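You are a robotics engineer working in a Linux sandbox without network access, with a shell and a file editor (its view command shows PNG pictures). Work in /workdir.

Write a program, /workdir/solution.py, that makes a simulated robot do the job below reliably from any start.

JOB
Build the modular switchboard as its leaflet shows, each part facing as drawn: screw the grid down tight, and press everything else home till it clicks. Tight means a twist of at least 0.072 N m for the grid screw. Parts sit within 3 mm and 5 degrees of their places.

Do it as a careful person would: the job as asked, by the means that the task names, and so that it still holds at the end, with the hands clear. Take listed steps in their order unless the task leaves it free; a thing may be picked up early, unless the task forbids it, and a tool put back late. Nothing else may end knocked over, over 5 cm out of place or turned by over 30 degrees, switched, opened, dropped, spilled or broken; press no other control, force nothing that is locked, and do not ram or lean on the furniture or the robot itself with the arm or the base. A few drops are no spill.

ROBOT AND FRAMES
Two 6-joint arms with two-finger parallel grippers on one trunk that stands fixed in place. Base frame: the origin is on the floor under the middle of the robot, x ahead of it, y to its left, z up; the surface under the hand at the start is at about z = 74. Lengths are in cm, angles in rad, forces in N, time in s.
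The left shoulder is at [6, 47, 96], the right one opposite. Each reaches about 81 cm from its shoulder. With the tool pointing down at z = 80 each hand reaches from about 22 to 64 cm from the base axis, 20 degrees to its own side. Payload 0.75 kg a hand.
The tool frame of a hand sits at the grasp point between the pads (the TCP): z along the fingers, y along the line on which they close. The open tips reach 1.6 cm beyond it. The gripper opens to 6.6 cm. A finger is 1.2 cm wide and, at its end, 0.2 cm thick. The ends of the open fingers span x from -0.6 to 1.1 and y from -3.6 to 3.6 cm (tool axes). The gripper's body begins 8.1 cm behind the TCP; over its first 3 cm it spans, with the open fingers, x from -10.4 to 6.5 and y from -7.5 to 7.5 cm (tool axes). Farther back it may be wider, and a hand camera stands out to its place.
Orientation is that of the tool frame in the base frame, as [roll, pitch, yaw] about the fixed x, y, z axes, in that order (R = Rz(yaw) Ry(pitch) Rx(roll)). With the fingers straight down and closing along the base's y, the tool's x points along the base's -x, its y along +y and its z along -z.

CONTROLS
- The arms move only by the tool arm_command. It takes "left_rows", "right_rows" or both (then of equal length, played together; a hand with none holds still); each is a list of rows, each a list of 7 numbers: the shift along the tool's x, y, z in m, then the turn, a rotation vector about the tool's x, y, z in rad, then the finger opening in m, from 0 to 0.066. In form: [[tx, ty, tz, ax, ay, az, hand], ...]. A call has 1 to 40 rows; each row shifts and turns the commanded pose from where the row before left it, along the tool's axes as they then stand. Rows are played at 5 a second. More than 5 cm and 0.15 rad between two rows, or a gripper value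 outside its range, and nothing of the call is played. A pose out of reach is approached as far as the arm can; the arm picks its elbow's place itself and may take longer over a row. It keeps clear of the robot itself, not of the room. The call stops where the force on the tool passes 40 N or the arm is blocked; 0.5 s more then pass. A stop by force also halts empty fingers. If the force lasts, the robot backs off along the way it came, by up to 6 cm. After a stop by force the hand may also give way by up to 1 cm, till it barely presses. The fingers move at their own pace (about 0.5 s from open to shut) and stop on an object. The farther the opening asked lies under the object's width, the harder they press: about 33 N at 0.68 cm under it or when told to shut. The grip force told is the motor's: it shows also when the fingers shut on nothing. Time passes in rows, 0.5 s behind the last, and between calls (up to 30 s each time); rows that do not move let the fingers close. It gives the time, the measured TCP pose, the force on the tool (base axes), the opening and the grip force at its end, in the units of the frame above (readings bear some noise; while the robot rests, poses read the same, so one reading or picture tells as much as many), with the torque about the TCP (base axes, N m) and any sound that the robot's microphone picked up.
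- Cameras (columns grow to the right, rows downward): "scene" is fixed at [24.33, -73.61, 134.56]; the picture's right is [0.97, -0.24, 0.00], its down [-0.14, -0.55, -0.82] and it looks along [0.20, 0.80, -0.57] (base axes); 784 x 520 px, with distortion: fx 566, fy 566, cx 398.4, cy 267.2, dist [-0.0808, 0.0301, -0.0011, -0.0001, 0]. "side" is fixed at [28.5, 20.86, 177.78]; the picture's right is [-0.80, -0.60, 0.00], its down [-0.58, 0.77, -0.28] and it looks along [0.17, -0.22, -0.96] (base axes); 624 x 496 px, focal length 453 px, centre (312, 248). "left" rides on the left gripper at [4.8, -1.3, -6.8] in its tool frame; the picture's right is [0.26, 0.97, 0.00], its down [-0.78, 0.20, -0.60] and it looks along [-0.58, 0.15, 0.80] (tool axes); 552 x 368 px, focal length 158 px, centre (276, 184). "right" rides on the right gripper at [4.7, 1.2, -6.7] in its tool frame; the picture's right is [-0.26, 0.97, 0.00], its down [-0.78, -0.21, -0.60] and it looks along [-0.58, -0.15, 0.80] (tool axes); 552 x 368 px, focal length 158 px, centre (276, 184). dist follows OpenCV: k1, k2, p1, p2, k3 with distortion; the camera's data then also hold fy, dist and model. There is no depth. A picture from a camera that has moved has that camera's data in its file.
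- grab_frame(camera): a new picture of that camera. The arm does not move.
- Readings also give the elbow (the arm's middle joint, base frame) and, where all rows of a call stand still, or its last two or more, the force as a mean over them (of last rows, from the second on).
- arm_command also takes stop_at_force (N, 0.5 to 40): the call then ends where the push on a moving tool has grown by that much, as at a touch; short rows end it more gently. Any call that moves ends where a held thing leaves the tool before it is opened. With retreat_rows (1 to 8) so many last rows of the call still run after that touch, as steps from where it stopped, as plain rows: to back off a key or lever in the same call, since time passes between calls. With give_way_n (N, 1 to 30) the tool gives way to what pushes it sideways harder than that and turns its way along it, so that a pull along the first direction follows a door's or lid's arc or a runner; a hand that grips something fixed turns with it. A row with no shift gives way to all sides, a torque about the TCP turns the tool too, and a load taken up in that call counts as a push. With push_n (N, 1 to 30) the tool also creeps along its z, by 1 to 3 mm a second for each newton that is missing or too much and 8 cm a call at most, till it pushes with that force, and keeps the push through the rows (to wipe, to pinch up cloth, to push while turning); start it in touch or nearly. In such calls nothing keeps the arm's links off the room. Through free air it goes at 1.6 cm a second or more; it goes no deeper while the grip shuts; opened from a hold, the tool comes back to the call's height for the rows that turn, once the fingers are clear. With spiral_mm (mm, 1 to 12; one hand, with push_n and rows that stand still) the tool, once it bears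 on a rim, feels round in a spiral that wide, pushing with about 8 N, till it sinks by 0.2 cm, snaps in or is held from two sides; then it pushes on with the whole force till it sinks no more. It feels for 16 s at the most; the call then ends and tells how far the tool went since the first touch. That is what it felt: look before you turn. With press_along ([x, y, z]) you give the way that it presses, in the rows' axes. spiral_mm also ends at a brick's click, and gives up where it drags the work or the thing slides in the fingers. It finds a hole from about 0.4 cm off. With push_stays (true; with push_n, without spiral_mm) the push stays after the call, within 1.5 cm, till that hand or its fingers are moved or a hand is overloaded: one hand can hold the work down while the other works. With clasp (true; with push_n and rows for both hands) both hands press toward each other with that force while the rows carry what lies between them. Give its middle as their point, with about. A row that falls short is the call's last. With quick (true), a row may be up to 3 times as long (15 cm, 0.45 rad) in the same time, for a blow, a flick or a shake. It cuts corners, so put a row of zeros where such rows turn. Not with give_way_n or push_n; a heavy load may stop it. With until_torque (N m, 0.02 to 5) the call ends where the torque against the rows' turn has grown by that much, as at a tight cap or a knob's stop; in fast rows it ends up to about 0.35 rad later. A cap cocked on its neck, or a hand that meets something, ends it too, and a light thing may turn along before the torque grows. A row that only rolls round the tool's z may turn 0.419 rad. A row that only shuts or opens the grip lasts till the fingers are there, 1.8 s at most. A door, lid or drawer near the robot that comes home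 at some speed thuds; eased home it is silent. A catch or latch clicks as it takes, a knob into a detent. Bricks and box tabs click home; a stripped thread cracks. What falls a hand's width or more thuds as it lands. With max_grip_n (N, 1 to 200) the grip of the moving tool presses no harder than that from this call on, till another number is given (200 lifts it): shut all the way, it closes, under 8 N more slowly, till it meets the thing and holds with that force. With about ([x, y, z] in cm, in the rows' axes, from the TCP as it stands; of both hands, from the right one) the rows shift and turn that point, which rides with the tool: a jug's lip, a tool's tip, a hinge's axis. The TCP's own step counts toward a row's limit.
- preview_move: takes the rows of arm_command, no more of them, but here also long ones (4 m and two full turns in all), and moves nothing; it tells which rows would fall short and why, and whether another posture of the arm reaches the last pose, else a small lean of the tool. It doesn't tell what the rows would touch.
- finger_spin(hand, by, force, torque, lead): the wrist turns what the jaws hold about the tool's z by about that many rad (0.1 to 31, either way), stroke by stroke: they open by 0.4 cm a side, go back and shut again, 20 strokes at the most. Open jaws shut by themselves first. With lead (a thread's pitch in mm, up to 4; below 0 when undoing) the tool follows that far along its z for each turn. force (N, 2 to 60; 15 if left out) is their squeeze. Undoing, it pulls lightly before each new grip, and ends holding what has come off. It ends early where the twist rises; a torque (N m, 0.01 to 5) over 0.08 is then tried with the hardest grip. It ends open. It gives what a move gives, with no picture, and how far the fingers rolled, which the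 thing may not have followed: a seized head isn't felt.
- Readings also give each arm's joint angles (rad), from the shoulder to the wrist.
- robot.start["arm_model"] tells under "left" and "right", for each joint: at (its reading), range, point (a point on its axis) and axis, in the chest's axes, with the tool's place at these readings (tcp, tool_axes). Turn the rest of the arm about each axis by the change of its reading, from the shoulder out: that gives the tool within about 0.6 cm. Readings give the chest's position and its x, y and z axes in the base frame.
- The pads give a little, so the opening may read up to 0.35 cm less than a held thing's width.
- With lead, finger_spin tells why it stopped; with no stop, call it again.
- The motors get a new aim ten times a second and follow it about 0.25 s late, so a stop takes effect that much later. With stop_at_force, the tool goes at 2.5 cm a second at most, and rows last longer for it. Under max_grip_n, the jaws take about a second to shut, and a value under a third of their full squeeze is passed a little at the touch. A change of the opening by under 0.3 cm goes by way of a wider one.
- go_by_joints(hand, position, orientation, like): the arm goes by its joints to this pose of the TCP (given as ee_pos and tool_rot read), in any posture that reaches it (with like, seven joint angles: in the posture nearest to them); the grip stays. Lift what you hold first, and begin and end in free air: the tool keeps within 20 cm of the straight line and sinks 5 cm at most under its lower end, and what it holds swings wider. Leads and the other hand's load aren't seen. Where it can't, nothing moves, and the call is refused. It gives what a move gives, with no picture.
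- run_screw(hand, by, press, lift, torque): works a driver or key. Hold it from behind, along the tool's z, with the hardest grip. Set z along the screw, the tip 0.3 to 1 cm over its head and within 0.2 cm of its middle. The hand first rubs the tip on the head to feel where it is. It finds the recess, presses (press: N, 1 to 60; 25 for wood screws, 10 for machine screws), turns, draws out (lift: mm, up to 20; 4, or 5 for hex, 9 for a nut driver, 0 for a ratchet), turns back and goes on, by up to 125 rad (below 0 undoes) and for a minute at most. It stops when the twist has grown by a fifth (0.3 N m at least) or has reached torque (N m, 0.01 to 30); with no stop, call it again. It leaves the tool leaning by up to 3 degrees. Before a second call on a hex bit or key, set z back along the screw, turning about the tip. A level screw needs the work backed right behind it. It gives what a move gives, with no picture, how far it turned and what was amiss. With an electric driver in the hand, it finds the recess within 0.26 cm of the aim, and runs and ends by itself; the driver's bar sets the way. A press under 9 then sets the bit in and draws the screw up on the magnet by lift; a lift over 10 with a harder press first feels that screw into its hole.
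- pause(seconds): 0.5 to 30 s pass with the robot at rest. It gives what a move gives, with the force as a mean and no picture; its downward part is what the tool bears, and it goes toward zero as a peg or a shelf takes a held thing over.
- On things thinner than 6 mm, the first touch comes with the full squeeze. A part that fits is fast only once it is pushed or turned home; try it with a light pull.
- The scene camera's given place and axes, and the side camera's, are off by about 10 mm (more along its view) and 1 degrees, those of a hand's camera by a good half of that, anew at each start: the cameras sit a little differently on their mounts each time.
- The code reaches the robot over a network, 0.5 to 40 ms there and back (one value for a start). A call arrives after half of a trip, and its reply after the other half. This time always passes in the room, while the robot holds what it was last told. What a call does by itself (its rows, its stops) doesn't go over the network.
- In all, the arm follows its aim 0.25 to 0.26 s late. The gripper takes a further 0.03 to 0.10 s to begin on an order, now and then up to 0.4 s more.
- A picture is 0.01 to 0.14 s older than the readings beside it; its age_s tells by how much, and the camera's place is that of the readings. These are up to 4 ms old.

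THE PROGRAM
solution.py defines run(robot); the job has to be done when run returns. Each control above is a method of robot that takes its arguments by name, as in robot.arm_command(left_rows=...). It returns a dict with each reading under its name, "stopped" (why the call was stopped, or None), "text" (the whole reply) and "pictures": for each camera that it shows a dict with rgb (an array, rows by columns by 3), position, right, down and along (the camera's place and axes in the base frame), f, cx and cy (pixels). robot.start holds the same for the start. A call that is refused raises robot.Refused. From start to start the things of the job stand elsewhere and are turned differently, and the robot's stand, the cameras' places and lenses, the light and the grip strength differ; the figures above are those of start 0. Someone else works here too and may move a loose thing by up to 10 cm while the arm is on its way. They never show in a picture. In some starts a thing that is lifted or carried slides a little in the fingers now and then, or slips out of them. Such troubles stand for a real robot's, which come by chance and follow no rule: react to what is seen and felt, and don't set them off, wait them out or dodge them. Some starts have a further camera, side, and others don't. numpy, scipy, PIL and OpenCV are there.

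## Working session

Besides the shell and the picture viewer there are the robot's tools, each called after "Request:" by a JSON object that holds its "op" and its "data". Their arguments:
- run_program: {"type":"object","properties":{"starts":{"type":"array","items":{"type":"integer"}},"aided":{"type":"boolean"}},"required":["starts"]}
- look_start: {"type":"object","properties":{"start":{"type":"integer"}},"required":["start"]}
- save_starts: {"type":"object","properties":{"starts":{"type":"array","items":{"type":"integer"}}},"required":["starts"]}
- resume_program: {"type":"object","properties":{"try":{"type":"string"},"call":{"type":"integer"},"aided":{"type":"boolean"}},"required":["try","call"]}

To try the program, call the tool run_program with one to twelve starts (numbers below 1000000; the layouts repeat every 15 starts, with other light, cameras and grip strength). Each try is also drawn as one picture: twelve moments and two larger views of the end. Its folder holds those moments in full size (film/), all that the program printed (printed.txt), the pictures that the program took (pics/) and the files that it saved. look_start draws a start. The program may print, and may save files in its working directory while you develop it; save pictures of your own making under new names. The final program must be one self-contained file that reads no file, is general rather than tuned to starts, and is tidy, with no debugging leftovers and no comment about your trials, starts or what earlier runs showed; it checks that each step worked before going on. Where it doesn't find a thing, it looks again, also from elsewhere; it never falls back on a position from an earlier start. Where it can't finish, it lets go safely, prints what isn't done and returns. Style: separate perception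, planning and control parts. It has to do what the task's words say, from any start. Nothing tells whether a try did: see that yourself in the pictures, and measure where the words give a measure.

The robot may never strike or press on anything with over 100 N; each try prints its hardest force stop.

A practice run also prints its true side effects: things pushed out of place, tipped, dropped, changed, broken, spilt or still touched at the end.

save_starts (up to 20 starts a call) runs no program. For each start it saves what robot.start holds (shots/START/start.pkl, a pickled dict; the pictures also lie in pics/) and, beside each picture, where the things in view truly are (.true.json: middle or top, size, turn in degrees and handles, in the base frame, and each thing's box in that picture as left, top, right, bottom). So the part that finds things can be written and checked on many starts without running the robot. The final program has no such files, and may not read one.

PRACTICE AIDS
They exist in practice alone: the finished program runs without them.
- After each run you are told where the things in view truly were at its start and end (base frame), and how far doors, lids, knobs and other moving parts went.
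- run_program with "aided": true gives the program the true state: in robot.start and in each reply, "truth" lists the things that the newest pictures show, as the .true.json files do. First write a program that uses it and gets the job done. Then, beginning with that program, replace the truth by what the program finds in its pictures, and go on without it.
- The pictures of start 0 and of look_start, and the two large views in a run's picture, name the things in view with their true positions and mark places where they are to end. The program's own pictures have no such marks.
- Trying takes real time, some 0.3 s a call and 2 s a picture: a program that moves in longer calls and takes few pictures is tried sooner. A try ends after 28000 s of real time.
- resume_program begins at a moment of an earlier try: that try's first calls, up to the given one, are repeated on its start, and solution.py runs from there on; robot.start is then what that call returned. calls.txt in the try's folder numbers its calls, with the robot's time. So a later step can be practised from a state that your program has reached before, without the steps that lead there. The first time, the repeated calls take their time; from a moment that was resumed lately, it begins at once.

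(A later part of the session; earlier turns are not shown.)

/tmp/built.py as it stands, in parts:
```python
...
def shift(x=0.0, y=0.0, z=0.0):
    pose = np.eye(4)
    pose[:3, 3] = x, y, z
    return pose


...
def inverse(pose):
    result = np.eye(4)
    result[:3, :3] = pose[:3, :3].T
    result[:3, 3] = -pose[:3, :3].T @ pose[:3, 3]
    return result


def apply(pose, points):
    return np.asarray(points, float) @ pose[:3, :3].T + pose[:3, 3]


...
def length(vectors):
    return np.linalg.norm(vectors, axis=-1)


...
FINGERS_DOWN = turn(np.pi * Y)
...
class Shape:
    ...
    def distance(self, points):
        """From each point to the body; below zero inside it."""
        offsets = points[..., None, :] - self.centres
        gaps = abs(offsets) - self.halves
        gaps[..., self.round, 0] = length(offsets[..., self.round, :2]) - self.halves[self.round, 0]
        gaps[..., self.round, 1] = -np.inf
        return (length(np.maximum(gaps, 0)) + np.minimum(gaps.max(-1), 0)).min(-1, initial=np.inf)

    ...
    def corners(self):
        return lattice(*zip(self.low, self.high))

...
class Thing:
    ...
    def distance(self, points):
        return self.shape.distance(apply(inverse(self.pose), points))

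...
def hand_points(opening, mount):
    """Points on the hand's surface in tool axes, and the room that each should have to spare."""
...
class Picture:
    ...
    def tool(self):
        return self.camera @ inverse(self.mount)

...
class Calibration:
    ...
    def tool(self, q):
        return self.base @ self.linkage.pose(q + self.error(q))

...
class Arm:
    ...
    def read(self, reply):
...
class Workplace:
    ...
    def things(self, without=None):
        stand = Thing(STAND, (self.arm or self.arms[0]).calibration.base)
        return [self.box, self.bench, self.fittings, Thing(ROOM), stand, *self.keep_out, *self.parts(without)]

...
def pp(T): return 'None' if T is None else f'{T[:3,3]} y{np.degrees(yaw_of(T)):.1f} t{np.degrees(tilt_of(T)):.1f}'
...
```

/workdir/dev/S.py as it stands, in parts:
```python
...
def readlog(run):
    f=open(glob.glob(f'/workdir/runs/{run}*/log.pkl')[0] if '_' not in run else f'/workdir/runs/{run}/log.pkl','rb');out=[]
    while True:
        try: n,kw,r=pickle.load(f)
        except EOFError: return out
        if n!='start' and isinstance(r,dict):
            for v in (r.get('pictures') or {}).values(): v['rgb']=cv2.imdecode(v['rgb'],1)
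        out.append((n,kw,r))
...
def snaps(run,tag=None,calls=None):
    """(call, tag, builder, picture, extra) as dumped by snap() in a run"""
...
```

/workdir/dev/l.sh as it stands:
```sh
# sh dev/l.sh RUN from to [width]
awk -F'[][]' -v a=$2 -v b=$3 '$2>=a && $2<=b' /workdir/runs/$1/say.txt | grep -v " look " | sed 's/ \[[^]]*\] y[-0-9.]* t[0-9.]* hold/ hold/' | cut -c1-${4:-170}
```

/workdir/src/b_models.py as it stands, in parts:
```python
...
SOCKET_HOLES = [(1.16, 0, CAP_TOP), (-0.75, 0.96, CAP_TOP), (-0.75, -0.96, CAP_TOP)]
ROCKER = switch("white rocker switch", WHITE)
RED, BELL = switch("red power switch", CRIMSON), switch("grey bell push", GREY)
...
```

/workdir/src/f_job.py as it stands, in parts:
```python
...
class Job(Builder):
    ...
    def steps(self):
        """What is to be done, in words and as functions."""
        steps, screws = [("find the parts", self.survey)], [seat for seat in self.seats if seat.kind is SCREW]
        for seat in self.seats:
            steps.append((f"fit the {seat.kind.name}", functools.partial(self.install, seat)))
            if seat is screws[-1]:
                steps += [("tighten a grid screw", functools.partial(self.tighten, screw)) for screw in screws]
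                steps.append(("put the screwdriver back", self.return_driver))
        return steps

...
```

View /workdir/v/a.png

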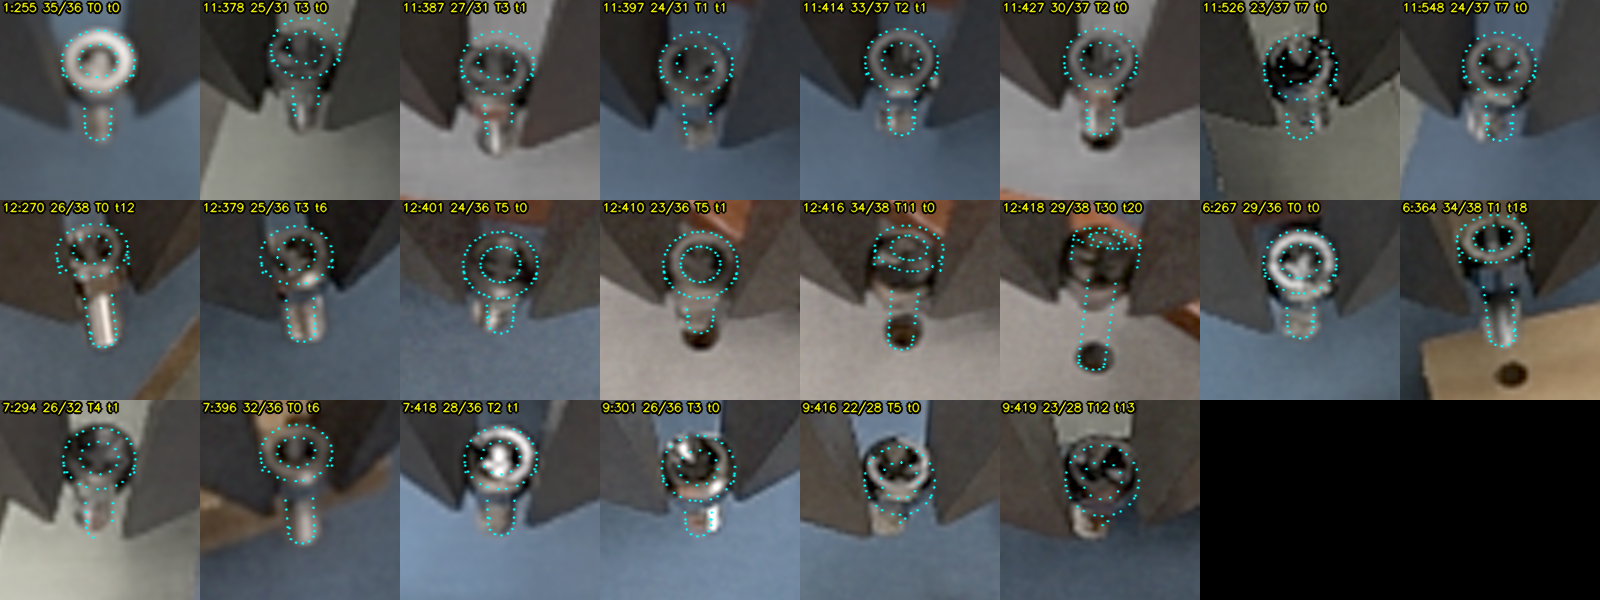

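```bash
cd /workdir && sh dev/l.sh 051_start8 130 650 175 | grep -vE "confirm|SEAT|\] at |set down" | awk '!/ align /||(++n%3==0)' | sed 's/grid screw/screw/;s/white rocker switch/rocker/' | head -90
```

```text
[135] found module grid [-3.98 27.91 2.26] y-0.1 t0.0 1.12 60.0
[135] found cover plate [11.69 27.89 2.3 ] y-0.1 t0.4 0.91 0.0
[135] found rocker [-9.73 -37.16 0.03] y89.7 t0.4 1.12 19.59
[135] found blue neutral bar [ 9.03 -16.2 0.05] y100.3 t0.0 1.09 0.0
[135] found rocker [-0.19 -29.44 0.02] y0.1 t0.2 1.05 30.61
[135] found red power switch [-11.2 -29.15 0.04] y-127.3 t0.2 1.03 0.0
[135] found green earth bar [11.04 -20.6 0.06] y97.4 t0.1 1.02 0.0
[135] found socket [ 9.58 -27.33 0.01] y-40.4 t0.1 0.99 0.0
[135] found rocker [-8.71 -15.9 0.01] y80.0 t0.1 0.98 2.64
[135] found fan regulator [ 6.37 -35.87 -0. ] y20.3 t0.1 0.97 0.0
[135] found rocker [-2.68 -15.82 0.01] y-141.7 t0.2 0.95 9.29
[135] found cream blank [-3.2 -35.65 0.03] y111.8 t0.2 0.92 0.0
[135] found amber indicator [-0.2 -23.21 0.01] y-0.4 t0.2 0.92 0.0
[135] found grey bell push [-13.45 -11.2 -1.19] y96.8 t0.0 0.91 0.0
[135] found screw [18.29 -29.64 -0.02] y0.0 t0.0 1.0 0.0
[135] found regulator knob [15.62 -36.54 0.02] y0.1 t0.2 0.98 0.0
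[135] found screw [15.22 -14.78 -0.03] y0.0 t0.0 0.87 0.0
[159] PLAN blue neutral bar [ 9.03 -16.2 0.05] y100.3 t0.0 right 40.98 [-6.1 -24.5 0. ] y180.0 t0.0 tool [11.05 -15.84 2.02] y10.2 t24.0 [-6.1 -22.45 1.97] y90.0 t24.0
[170] held 130 139 <4 5 -3|0.3 -0.2 0.5> w 1.71
[179] PLAN blue neutral bar [-6.1 -24.5 0. ] y180.0 t0.0 right 29.61 True tool [-6.1 -27.64 1.51] y-90.0 t36.0 [3. -3.14 2.27] y-90.0 t36.0
[187] lost blue neutral bar [-6. -24.45 0.01] y-180.0 t0.2
[187] FAILURE something keeps the hand from the blue neutral bar
[188] ! w 6.61 heard: thud
[190] lost red power switch [-11.2 -29.15 0.04] y-127.3 t0.2
[193] found blue neutral bar [-5.76 -24.5 0.03] y0.3 t0.1 1.02 0.0
[205] lost rocker [-0.19 -29.44 0.02] y0.1 t0.2
[205] found rocker [ 1.95 -29.02 -0.01] y0.7 t0.1 1.05 6.88
[211] PLAN blue neutral bar [-5.76 -24.5 0.03] y0.3 t0.1 right 17.0 True tool [-5.74 -27.65 1.54] y-89.6 t36.1 [3. -3.14 2.27] y-90.0 t36.0
[222] held 133 133 <2 -3 2|0.5 0.2 -0.6> w 1.71
[231] align 1.22 0.04 <4 -4 -12|-0.3 0.3 -0.0> box 221 234 hold 130 133 <-0 0 2|-0.0 0.0 0.1> 0.18
[232] lower 0.1 <-3 3 7|0.2 0.1 -0.1> [2.6 2.4 2.4]
[233] lower 0.05 <-1 4 6|0.1 0.2 -0.2> [-9.8 -6.6 2. ]
[234] ! w 1.71 heard: snap
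[234] push <9 15 -16|0.5 -0.1 0.2> [-10.2 -9.6 10.4]
[238] offset [(103, 106), (105, 106), (76, 116)] <-2 -1 -1|0.3 -0.1 -0.3>
[238] PLAN green earth bar [11.04 -20.6 0.06] y97.4 t0.1 right 5.05 True tool [ 8.84 -20.89 2.04] y7.4 t18.0 [-3. -2.23 2.74] y90.0 t18.0
[249] held 72 85 <-22 6 -1|-0.2 1.2 -1.0> w 1.71
[255] align 1.22 0.14 <7 6 57|0.5 -0.8 -0.2> box 172 190 hold 81 85 <0 -1 1|0.2 0.1 0.1> -0.15
[270] lower 0.1 <2 10 28|0.3 -0.3 0.0> [-6.1 -6.4 2.2]
[271] lower 0.05 <2 7 23|0.1 -0.1 0.1> [-1.7 -1.2 1.3]
[272] ! w 1.71 heard: snap
[272] push <5 7 -1|0.2 -0.2 0.4> [-9.6 -11.9 14.5]
[273] ! w 2.8 heard: pop
[276] offset [(97, 99), (97, 99), (46, 93)] <-0 1 7|0.2 0.4 0.2>
[285] ! w 0.88 heard: snap
[285] press 10 <3 -12 6|-0.5 0.1 0.2> [-6. 6.6 12.5]
[288] offset [(79, 110), (57, 90), (43, 88)] <-5 4 8|-0.3 0.7 0.2>
[288] PLAN module grid [-3.98 27.91 2.26] y-0.1 t0.0 left 2.98 True tool [-3.98 29.31 3.51] y-90.1 t30.0 [0. 1.4 5.35] y-90.0 t30.0
[291] bearing 234 316 [0.22 0.17 4.28] y0.3 t0.2
[302] held 180 205 <4 -2 2|0.0 -0.0 -0.4> w 2.62
[305] align 1.9 0.37 <-21 -33 -18|0.0 0.2 -0.2> box 62 89 hold 186 204 <-0 0 0|-0.0 0.0 -0.0> 0.03
[310] align 1.32 0.17 <1 15 45|0.3 0.2 -0.1> box 59 83 hold 190 205 <-0 0 0|0.0 -0.0 -0.0> 0.03
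[321] lower 0.2 <7 -11 52|-0.3 -0.4 -0.1> [1.1 -0.3 3.7]
[322] lower -0.05 <11 -17 45|-0.6 -0.5 -0.0> [-5.9 4.9 4.3]
[325] offset [(115, 250), (173, 245), (86, 233)] <4 -0 47|-1.9 0.1 0.2>
[332] press 2.5 <-28 33 7|-0.5 -0.0 1.2> [0.7 1.3 6.6]
[335] offset [(125, 257), (191, 255), (181, 254)] <-5 -10 48|-2.5 0.1 -0.1>
[342] press 2.5 <-28 30 7|-0.3 0.3 0.9> [1.6 0.8 7.5]
[345] offset [(106, 257), (238, 258), (153, 263)] <-1 -0 49|-2.4 0.1 0.2>
[352] press 2.5 <5 24 45|-0.7 -0.6 1.1> [2.4 -1.2 5.3]
[355] offset [(126, 249), (182, 252), (169, 253)] <-1 -12 48|-2.4 -0.0 0.2>
[362] press 2.5 <-30 37 7|-0.3 0.3 0.9> [-1.5 2.6 5.9]
[365] offset [(115, 254), (153, 256), (158, 260)] <2 -8 89|-0.9 -0.6 0.6>
[365] FAILURE the module grid does not sit in its place
[365] PLAN module grid [0.02 -0.08 4.99] y0.6 t1.1 left 3.29 True tool [-0.01 1.33 6.22] y-89.8 t30.9 [0. 1.4 5.35] y-90.0 t30.0
[368] bearing 114 162 [0.13 0.37 4.22] y-0.2 t0.2
[379] held 192 206 <5 -2 -1|0.0 -0.2 -0.0> w 2.62
[382] align 1.9 0.88 <-8 -82 -31|0.1 0.2 0.4> box 79 94 hold 188 206 <0 0 0|-0.0 0.0 -0.0> 0.06
[388] align 1.32 0.31 <-28 30 35|0.1 0.1 -0.1> box 69 90 hold 188 205 <-0 0 -0|-0.0 -0.1 0.0> 0.06
[403] lower 0.2 <11 2 38|-0.3 0.2 0.3> [-6.7 5.8 1.9]
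[404] lower -0.05 <8 6 1|0.0 0.0 0.0> [0.3 -0.8 2.8]
[407] offset [(149, 240), (109, 227), (94, 226)] <6 3 -2|0.8 0.2 -0.2>
[407] PLAN grey bell push [-13.45 -11.2 -1.19] y96.8 t0.0 right 5.0 [-10.6 -30.5 0. ] y90.0 t0.0 tool [-13.78 -11.24 2.94] y-173.2 t0.0 [-10.94 -30.5 4.13] y180.0 t0.0
[420] held 64 66 <1 2 -1|-0.2 -0.7 0.1> w 4.41
[429] PLAN amber indicator [-0.2 -23.21 0.01] y-0.4 t0.2 right 12.02 [-10.6 -8. 0. ] y90.0 t0.0 tool [-0.2 -22.89 4.14] y89.6 t0.2 [-10.94 -8. 4.13] y180.0 t0.0
[440] held 68 69 <11 1 -0|0.1 0.0 0.1> w 4.41
[449] PLAN amber indicator [-10.6 -8. 0. ] y90.0 t0.0 left 7.02 True tool [-10.99 -8. 4.11] y-0.0 t36.0 [3.43 6.03 6.66] y-90.2 t36.0
[462] held 79 82 <-5 -2 2|0.1 -0.5 0.0> w 4.41
[465] align 4.2 0.67 <-25 -66 -11|0.2 0.1 -0.2> box 209 276 hold 74 81 <-1 -0 -0|-0.0 0.3 0.0> 0.05
[471] align 2.62 0.36 <8 21 145|0.1 -0.0 0.2> box 166 240 hold 73 81 <3 -0 -1|0.1 0.4 0.1> 0.06
[486] lower 1.5 <8 -9 223|-0.6 -0.2 0.3> [-4.3 3.3 8. ]
[488] align 2.62 0.3 <14 -29 23|-0.0 -0.5 -0.4> box 149 244 hold 67 81 <-1 -0 0|-0.0 -0.1 -0.1> 0.06
[502] lower 1.5 <12 -22 222|-0.7 -0.2 0.3> [1.3 0.1 6.9]
[503] spiral <38 -32 222|-0.5 -0.0 -1.1> [-8.1 4.1 4.8]
[506] align 2.62 0.46 <45 17 12|-1.0 -0.4 -0.2> box 138 219 hold 68 81 <-0 1 0|-0.1 -0.1 -0.1> 0.06
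[518] lower 1.5 <12 -7 224|-0.5 -0.1 0.3> [-3.9 3.3 8.1]
[519] spiral <47 -23 226|-0.7 0.3 -0.8> [-9.3 4.8 6.3]
[522] align 2.62 0.76 <75 -25 36|-0.8 -0.4 -0.4> box 170 234 hold 69 81 <0 1 -0|-0.0 -0.0 0.1> 0.06
[536] lower 1.5 <6 -18 225|-0.7 -0.3 0.2> [-2.9 1.9 7.3]
[537] spiral <32 -35 225|-0.5 0.0 -1.2> [-6.9 4.3 5.2]
```

```bash
cd /workdir && head -20 runs/051_start8/say.txt | cut -d' ' -f4- | tr '\n' ';'; sh dev/l.sh 051_start8 180 188; python3 -m dev.show 051_start8:182,185,190,465,485,646
```

```text
find the parts call 0 t 0.0;157 <-21 65 55|0.0 -0.5 0.0>;277;4.28 228 286 <-27 10 13|0.0 0.5 -0.4>;2.37 204 276 <-2 6 3|0.1 0.3 -0.1>;2.42 185 264 <-7 -6 8|-0.2 0.3 -0.2>;2.62 194 244 <13 -2 15|0.3 0.1 0.1>;2.07 212 309 <11 -12 -9|0.1 0.5 0.1>;2.1 185 233 <7 4 12|-0.2 -0.0 -0.2>;1.87 242 317 <3 -0 4|-0.2 0.3 0.1>;2.07 93 143 <1 4 -2|-0.1 -0.1 0.2>;1.92 146 279 <-6 -2 4|-0.3 0.4 -0.3>;1.92 192 277 <-8 -2 -5|-0.0 0.4 -0.3>;1.61 169 217 <2 1 5|-0.1 0.3 -0.0>;1.65 157 219 <-0 12 0|0.1 0.2 -0.2>;1.61 69 92 <-1 2 0|0.1 0.1 -0.0>;1.62 128 169 <-1 3 -1|0.0 0.2 -0.2>;1.67 69 98 <-5 -0 0|-0.0 0.1 -0.1>;1.61 23 46 <-2 1 1|0.0 0.1 -0.1>;136 <102 -17 -5|-0.1 0.0 0.1>;[182] confirm blue neutral bar 1.07 <14 7 1|0.2 -0.0 0.0> 0.0
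[185] confirm blue neutral bar 1.05 <-4 -2 -1|0.1 0.1 0.0> 0.0
[187] at <33 11 87|0.6 -1.3 0.5> [-13.1 -5.7 20.1]
[187] lost blue neutral bar [-6. -24.45 0.01] y-180.0 t0.2
[187] FAILURE something keeps the hand from the blue neutral bar
[188] ! w 6.61 heard: thudTraceback (most recent call last):
  File "<frozen runpy>", line 203, in _run_module_as_main
  File "<frozen runpy>", line 88, in _run_code
  File "/workdir/dev/show.py", line 20, in <module>
    ims+=[got[i] if i in got else label(cv2.resize(list(LG[i][2]['pictures'].values())[0]['rgb'],None,fx=sc,fy=sc),i) for i in cs]
                                                   ~~~~~~~~~~~~~~~~~~~~~~~~~~~~~~~~~~~^^^
IndexError: list index out of range
```

View /workdir/v/a.png

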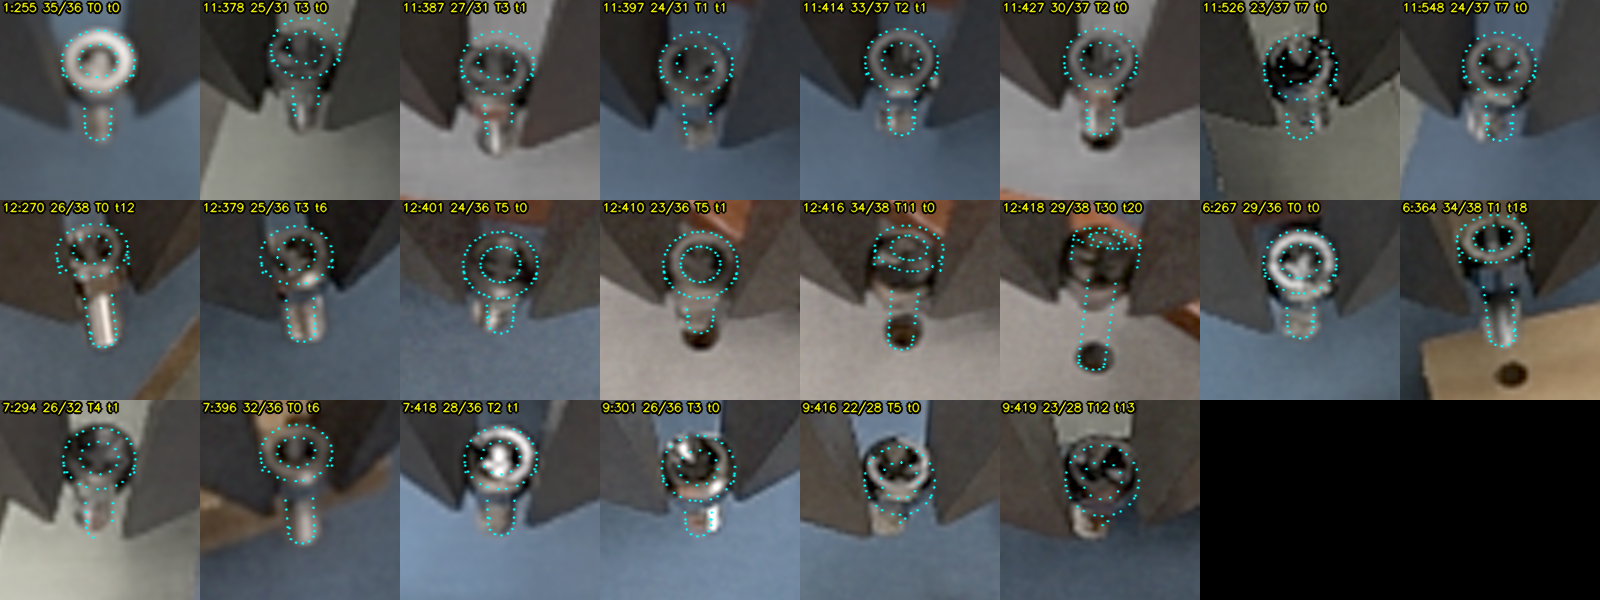

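```bash
cd /workdir && rm v/a.png; python3 -m dev.show 051_start8:182,185,190 && cat > /tmp/a.py <<'E'
from dev.S import *
for i,t,J,p,x in snaps('051_start8','confirm',[185]):
    a=J.arm;LG=readlog('051_start8')
    for c in (184,186,187):
        a.read(LG[c][2]);B=hand_points(a.width,a.calibration.mount);print(c,pp(a.tool@FINGERS_DOWN),a.width,a.force)
        for dz in (0,-.87):
          for t in J.things():
            d=t.distance(apply(shift(z=dz)@a.tool,B[0]))
            if d.min()<1.5 and c==187: print('  ',dz,getattr(getattr(t,'kind',0),'name',''),pp(t.pose),d.min().round(2),B[0][d.argmin()])
    for t in J.loose:
        c=apply(inverse(a.tool)@t.pose,t.shape.corners());c=c[1::2]
        if length(c).min()<8: print(t.kind.name,c.round(1).tolist())
    print(LG[188][1])
E
python3 - < /tmp/a.py | cut -c1-400
```

```text
184 [ -5.95 -27.61   3.1 ] y-90.2 t36.0 2.69 [-4.3 -0.8  0.7]
186 [ -5.69 -27.51   2.39] y-88.7 t36.8 2.48 [-14.7  -5.8  21.4]
187 [ -5.66 -27.49   2.38] y-88.6 t36.8 2.52 [-13.1  -5.7  20.1]
   0  [0. 0. 0.] y0.0 t0.0 0.96 [-0.14 -1.44  1.63]
   0 white rocker switch [ -0.19 -29.44   0.02] y0.1 t0.2 0.14 [-1.72  3.76 -2.8 ]
   0 red power switch [-11.2  -29.15   0.04] y-127.3 t0.2 0.56 [ 0.11 -2.72 -1.3 ]
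   0 blue neutral bar [ -5.96 -24.43   0.01] y-180.0 t0.2 0.04 [-0.14 -1.26  1.63]
   -0.87  [0. 0. 0.] y0.0 t0.0 0.09 [-0.14 -1.44  1.63]
   -0.87 white rocker switch [ -9.73 -37.16   0.03] y89.7 t0.4 1.03 [-8.  -2.3 -9.5]
   -0.87 white rocker switch [ -0.19 -29.44   0.02] y0.1 t0.2 -0.04 [-1.72  3.76 -2.8 ]
   -0.87 red power switch [-11.2  -29.15   0.04] y-127.3 t0.2 0.32 [ 0.   -3.76 -2.8 ]
   -0.87 cream blank [ -3.2  -35.65   0.03] y111.8 t0.2 1.35 [-2.33  1.86 -4.5 ]
   -0.87 blue neutral bar [ -5.96 -24.43   0.01] y-180.0 t0.2 0.04 [-0.14 -1.26  1.63]
white rocker switch [[-1.6, 3.2, -3.0], [0.1, 3.2, -1.6], [-1.7, 7.7, -2.9], [0.1, 7.7, -1.6]]
red power switch [[1.6, -5.0, -0.8], [0.5, -3.3, -1.6], [-1.2, -7.8, -3.0], [-2.3, -6.0, -3.7]]
cream blank [[-7.3, 4.3, -6.8], [-7.9, 2.2, -7.3], [-3.9, 2.6, -4.3], [-4.5, 0.6, -4.8]]
amber indicator [[3.1, 3.3, 1.0], [4.9, 3.3, 2.4], [3.0, 7.8, 1.1], [4.8, 7.8, 2.4]]
blue neutral bar [[4.6, 0.6, 4.7], [-1.0, 0.6, 0.6], [4.7, -1.2, 4.7], [-0.9, -1.2, 0.5]]
{'right_rows': [[0.0113712, 0.0022974, -0.0138433, -0.0187265, 0.0174436, -0.0257723, 0.066], [0.0118801, 8.25e-05, -0.0158657, 0.0007845, -0.0006537, -0.000408, 0.066], [0.0128044, 0.0019456, -0.0164172, -0.0030924, 0.0004165, -0.0025273, 0.066], [0.013779, 0.0035629, -0.0171152, -0.0065683, 0.0014246, -0.0040149, 0.066], [0.0011401, -0.0008722, -0.0018084, 0.0025772, -0.0411582, -0.0869091, 0.06
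```

View /workdir/v/a.png

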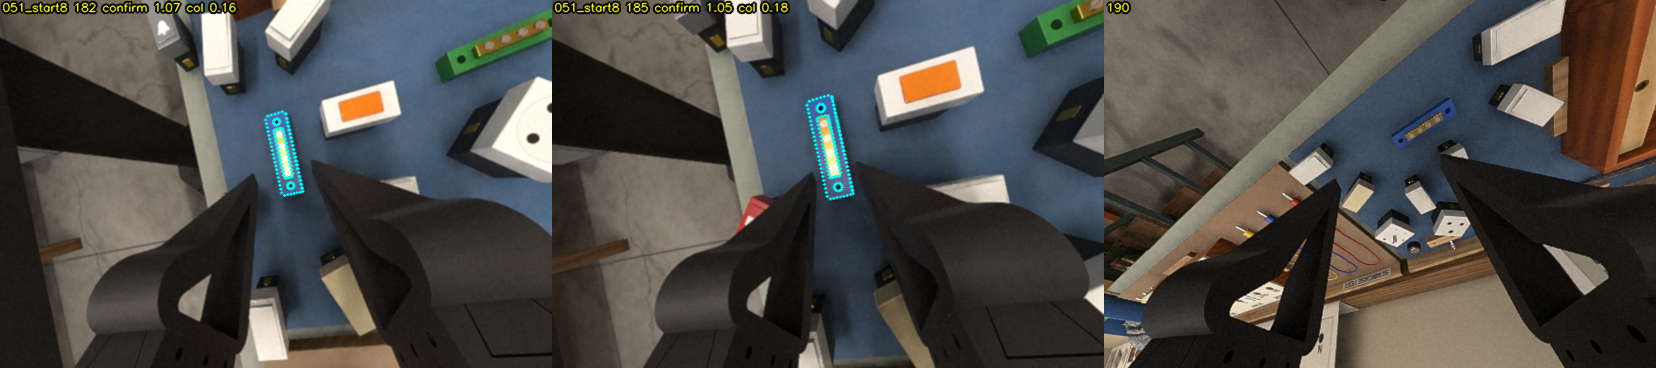

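```bash
cd /workdir && sh dev/l.sh 051_start14 655 810 150 | grep -vE "confirm|SEAT|\] at |set down| align " | uniq | cut -c1-170| head -40; sh dev/l.sh 051_start10 722 775 150 | grep -v align; sh dev/l.sh 051_start7 495 527
```

```text
[658] held 74 74 <-4 2 -1|-0.0 -0.3 0.1> w 4.37
[679] lower 1.5 <-1 5 148|0.2 0.0 -0.0> [1.1 0.5 3.1]
[680] lower 0.1 <6 10 68|0.4 -0.3 -0.0> [0. 0.7 7.7]
[681] push <5 14 60|0.5 -0.4 -0.1> [-0.9 -1.9 10.2]
[685] offset [(26, 58), (57, 60), (57, 60), (20, 58), (26, 62), (41, 73)] <3 2 61|0.3 0.0 0.3>
[694] press 7 <5 -7 69|-0.3 0.2 0.2> [-4.1 4.9 8.5]
[697] offset [(17, 27), (34, 34), (34, 34), (22, 37), (29, 48), (28, 50)] <4 -6 61|1.3 0.6 0.0>
[697] FAILURE the cream blank does not sit in its place
[697] PLAN cream blank [-3.26 -1.21 3.01] y180.0 t1.4 left 1.84 True tool [-3.22 -1.4 7.18] y-89.9 t10.7 [-3.3 -1.24 6.73] y-90.0 t12.0
[708] held 48 72 <-1 3 -5|-0.5 0.1 0.0> w 4.4
[724] lower 1.5 <-5 10 162|0.0 -0.1 0.1> [-0.9 2.3 2.5]
[725] lower 0.1 <12 7 76|-0.1 -0.2 0.1> [-5.7 8.7 7.1]
[726] push <12 6 74|-0.1 -0.2 0.1> [-4.7 6.5 6.9]
[730] offset [(15, 27), (35, 37), (35, 37), (33, 48), (31, 55), (30, 55)] <1 -2 71|0.2 0.1 -0.1>
[737] press 7 <1 -16 69|-0.8 -0.3 0.2> [0. 1. 9.7]
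[740] offset [(15, 28), (33, 34), (33, 34), (34, 35), (35, 51), (25, 50)] <2 -3 73|1.0 0.4 -0.1>
[740] FAILURE the cream blank does not sit in its place
[740] PLAN cream blank [-3.28 -1.17 3.13] y179.9 t1.0 left 1.8 True tool [-3.25 -1.34 7.3 ] y-90.0 t11.0 [-3.3 -1.24 6.73] y-90.0 t12.0
[751] held 53 70 <1 -3 2|0.5 0.9 -0.6> w 4.4
[773] lower 1.5 <1 3 169|-0.0 0.0 0.1> [-0.5 0.5 3.8]
[774] lower 0.1 <11 8 71|-0.3 -0.2 0.2> [-1.5 3.5 8.4]
[775] push <11 7 70|-0.3 -0.2 0.2> [-3.3 5.3 5.6]
[779] offset [(17, 31), (36, 36), (36, 36), (27, 49), (23, 53), (25, 57)] <2 1 68|-0.3 0.3 0.3>
[786] press 7 <10 -22 64|-1.1 -0.5 0.2> [3.4 -2.7 8.4]
[789] offset [(16, 29), (34, 35), (34, 35), (25, 41), (27, 53), (29, 53)] <1 -4 58|0.7 0.2 0.1>
[796] press 11.9 <20 -20 61|-0.9 -0.4 0.4> [-1.9 3.2 13.8]
[799] offset [(14, 28), (34, 34), (34, 34), (22, 43), (26, 50), (28, 51)] <3 -5 57|1.0 0.4 0.0>
[806] ! w 2.33 heard: snap
[806] press 17.5 <21 -23 12|-1.4 -0.6 0.5> [-2.6 5.2 18.6]
[809] offset [(22, 32), (32, 33), (32, 50), (35, 51), (34, 51), (14, 51)] <2 -4 6|1.1 0.3 -0.2>
[809] FAILURE no hand can take the white rocker switch where it lies
[809] LAST FAILURE no hand can take the white rocker switch where it lies
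[809] too many failures
[809] END clock 1048.3 real 1438.3 cpu 117.59 MB 222
[727] lower 0.3 <7 10 70|-0.0 -0.1 -0.0> [2.3 2.2 11.5]
[732] lower 0.3 <2 -5 17|-0.1 0.3 -0.1> [1.5 1.7 1.4]
[733] lower 0.15 <1 -5 13|-0.1 0.2 -0.1> [8.5 8.2 -1.5]
[734] ! w 2.6 heard: snap, pop
[734] push <9 -2 -25|0.3 -0.4 -0.1> [-0.2 -1.8 10. ]
[735] ! w 3.72 heard: snap
[738] offset [(46, 52), (43, 63), (29, 63)] <-3 2 -15|0.2 -0.2 0.0>
[745] press 7 <1 -4 -16|0.1 -0.3 0.0> [-2.3 -3.5 7.8]
[747] FAILURE no hand can press on the fan regulator
[748] offset [(47, 51), (42, 61), (26, 53)] <4 5 -10|0.1 0.2 -0.0>
[755] ! w 1.39 heard: pop
[755] press 7 <-3 6 -7|0.2 -0.0 0.1> [-4.9 -4.3 5.2]
[758] offset [(50, 62), (45, 61), (40, 60)] <3 10 2|-0.5 0.3 -0.0>
[765] press 7 <-9 2 -13|0.2 -0.1 -0.0> [-3.6 -2.8 6.7]
[767] FAILURE no hand can press on the fan regulator
[768] offset [(45, 50), (40, 61), (20, 53)] <6 8 -11|-0.2 0.4 -0.0>
[775] press 7 <-11 -7 -2|0.1 0.0 0.1> [-2.2 -1.7 5.6]
[502] stroke [-0.04 0.03 -0.02] 3.68 True w 0.64 -1.7 -0.04 [(-155.0, 79.3), (-89.0, 79.3)]
[507] SEAT 6 tighten a grid screw call 507 t 744.8
[507] PLAN driver -6.86 [15.33 -9.62 0.53] [[-1. 0. 0. ] [15.84 0. 0.53]] [0.45 0.87 1.17 -0.01 1.05 2.12]
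[510] confirm screwdriver 0.84 <-13 -10 -5|0.3 0.0 -0.3> 0.0
[513] confirm screwdriver 0.73 <2 1 -1|-0.1 0.0 0.0> 0.0
[515] at <0 1 -6|0.2 0.2 0.3> [-8.1 3.4 2.4]
[518] held 61 74 <4 13 27|-0.5 -0.9 0.6> w 3.25
[525] FAILURE there is no free way for the arm
```

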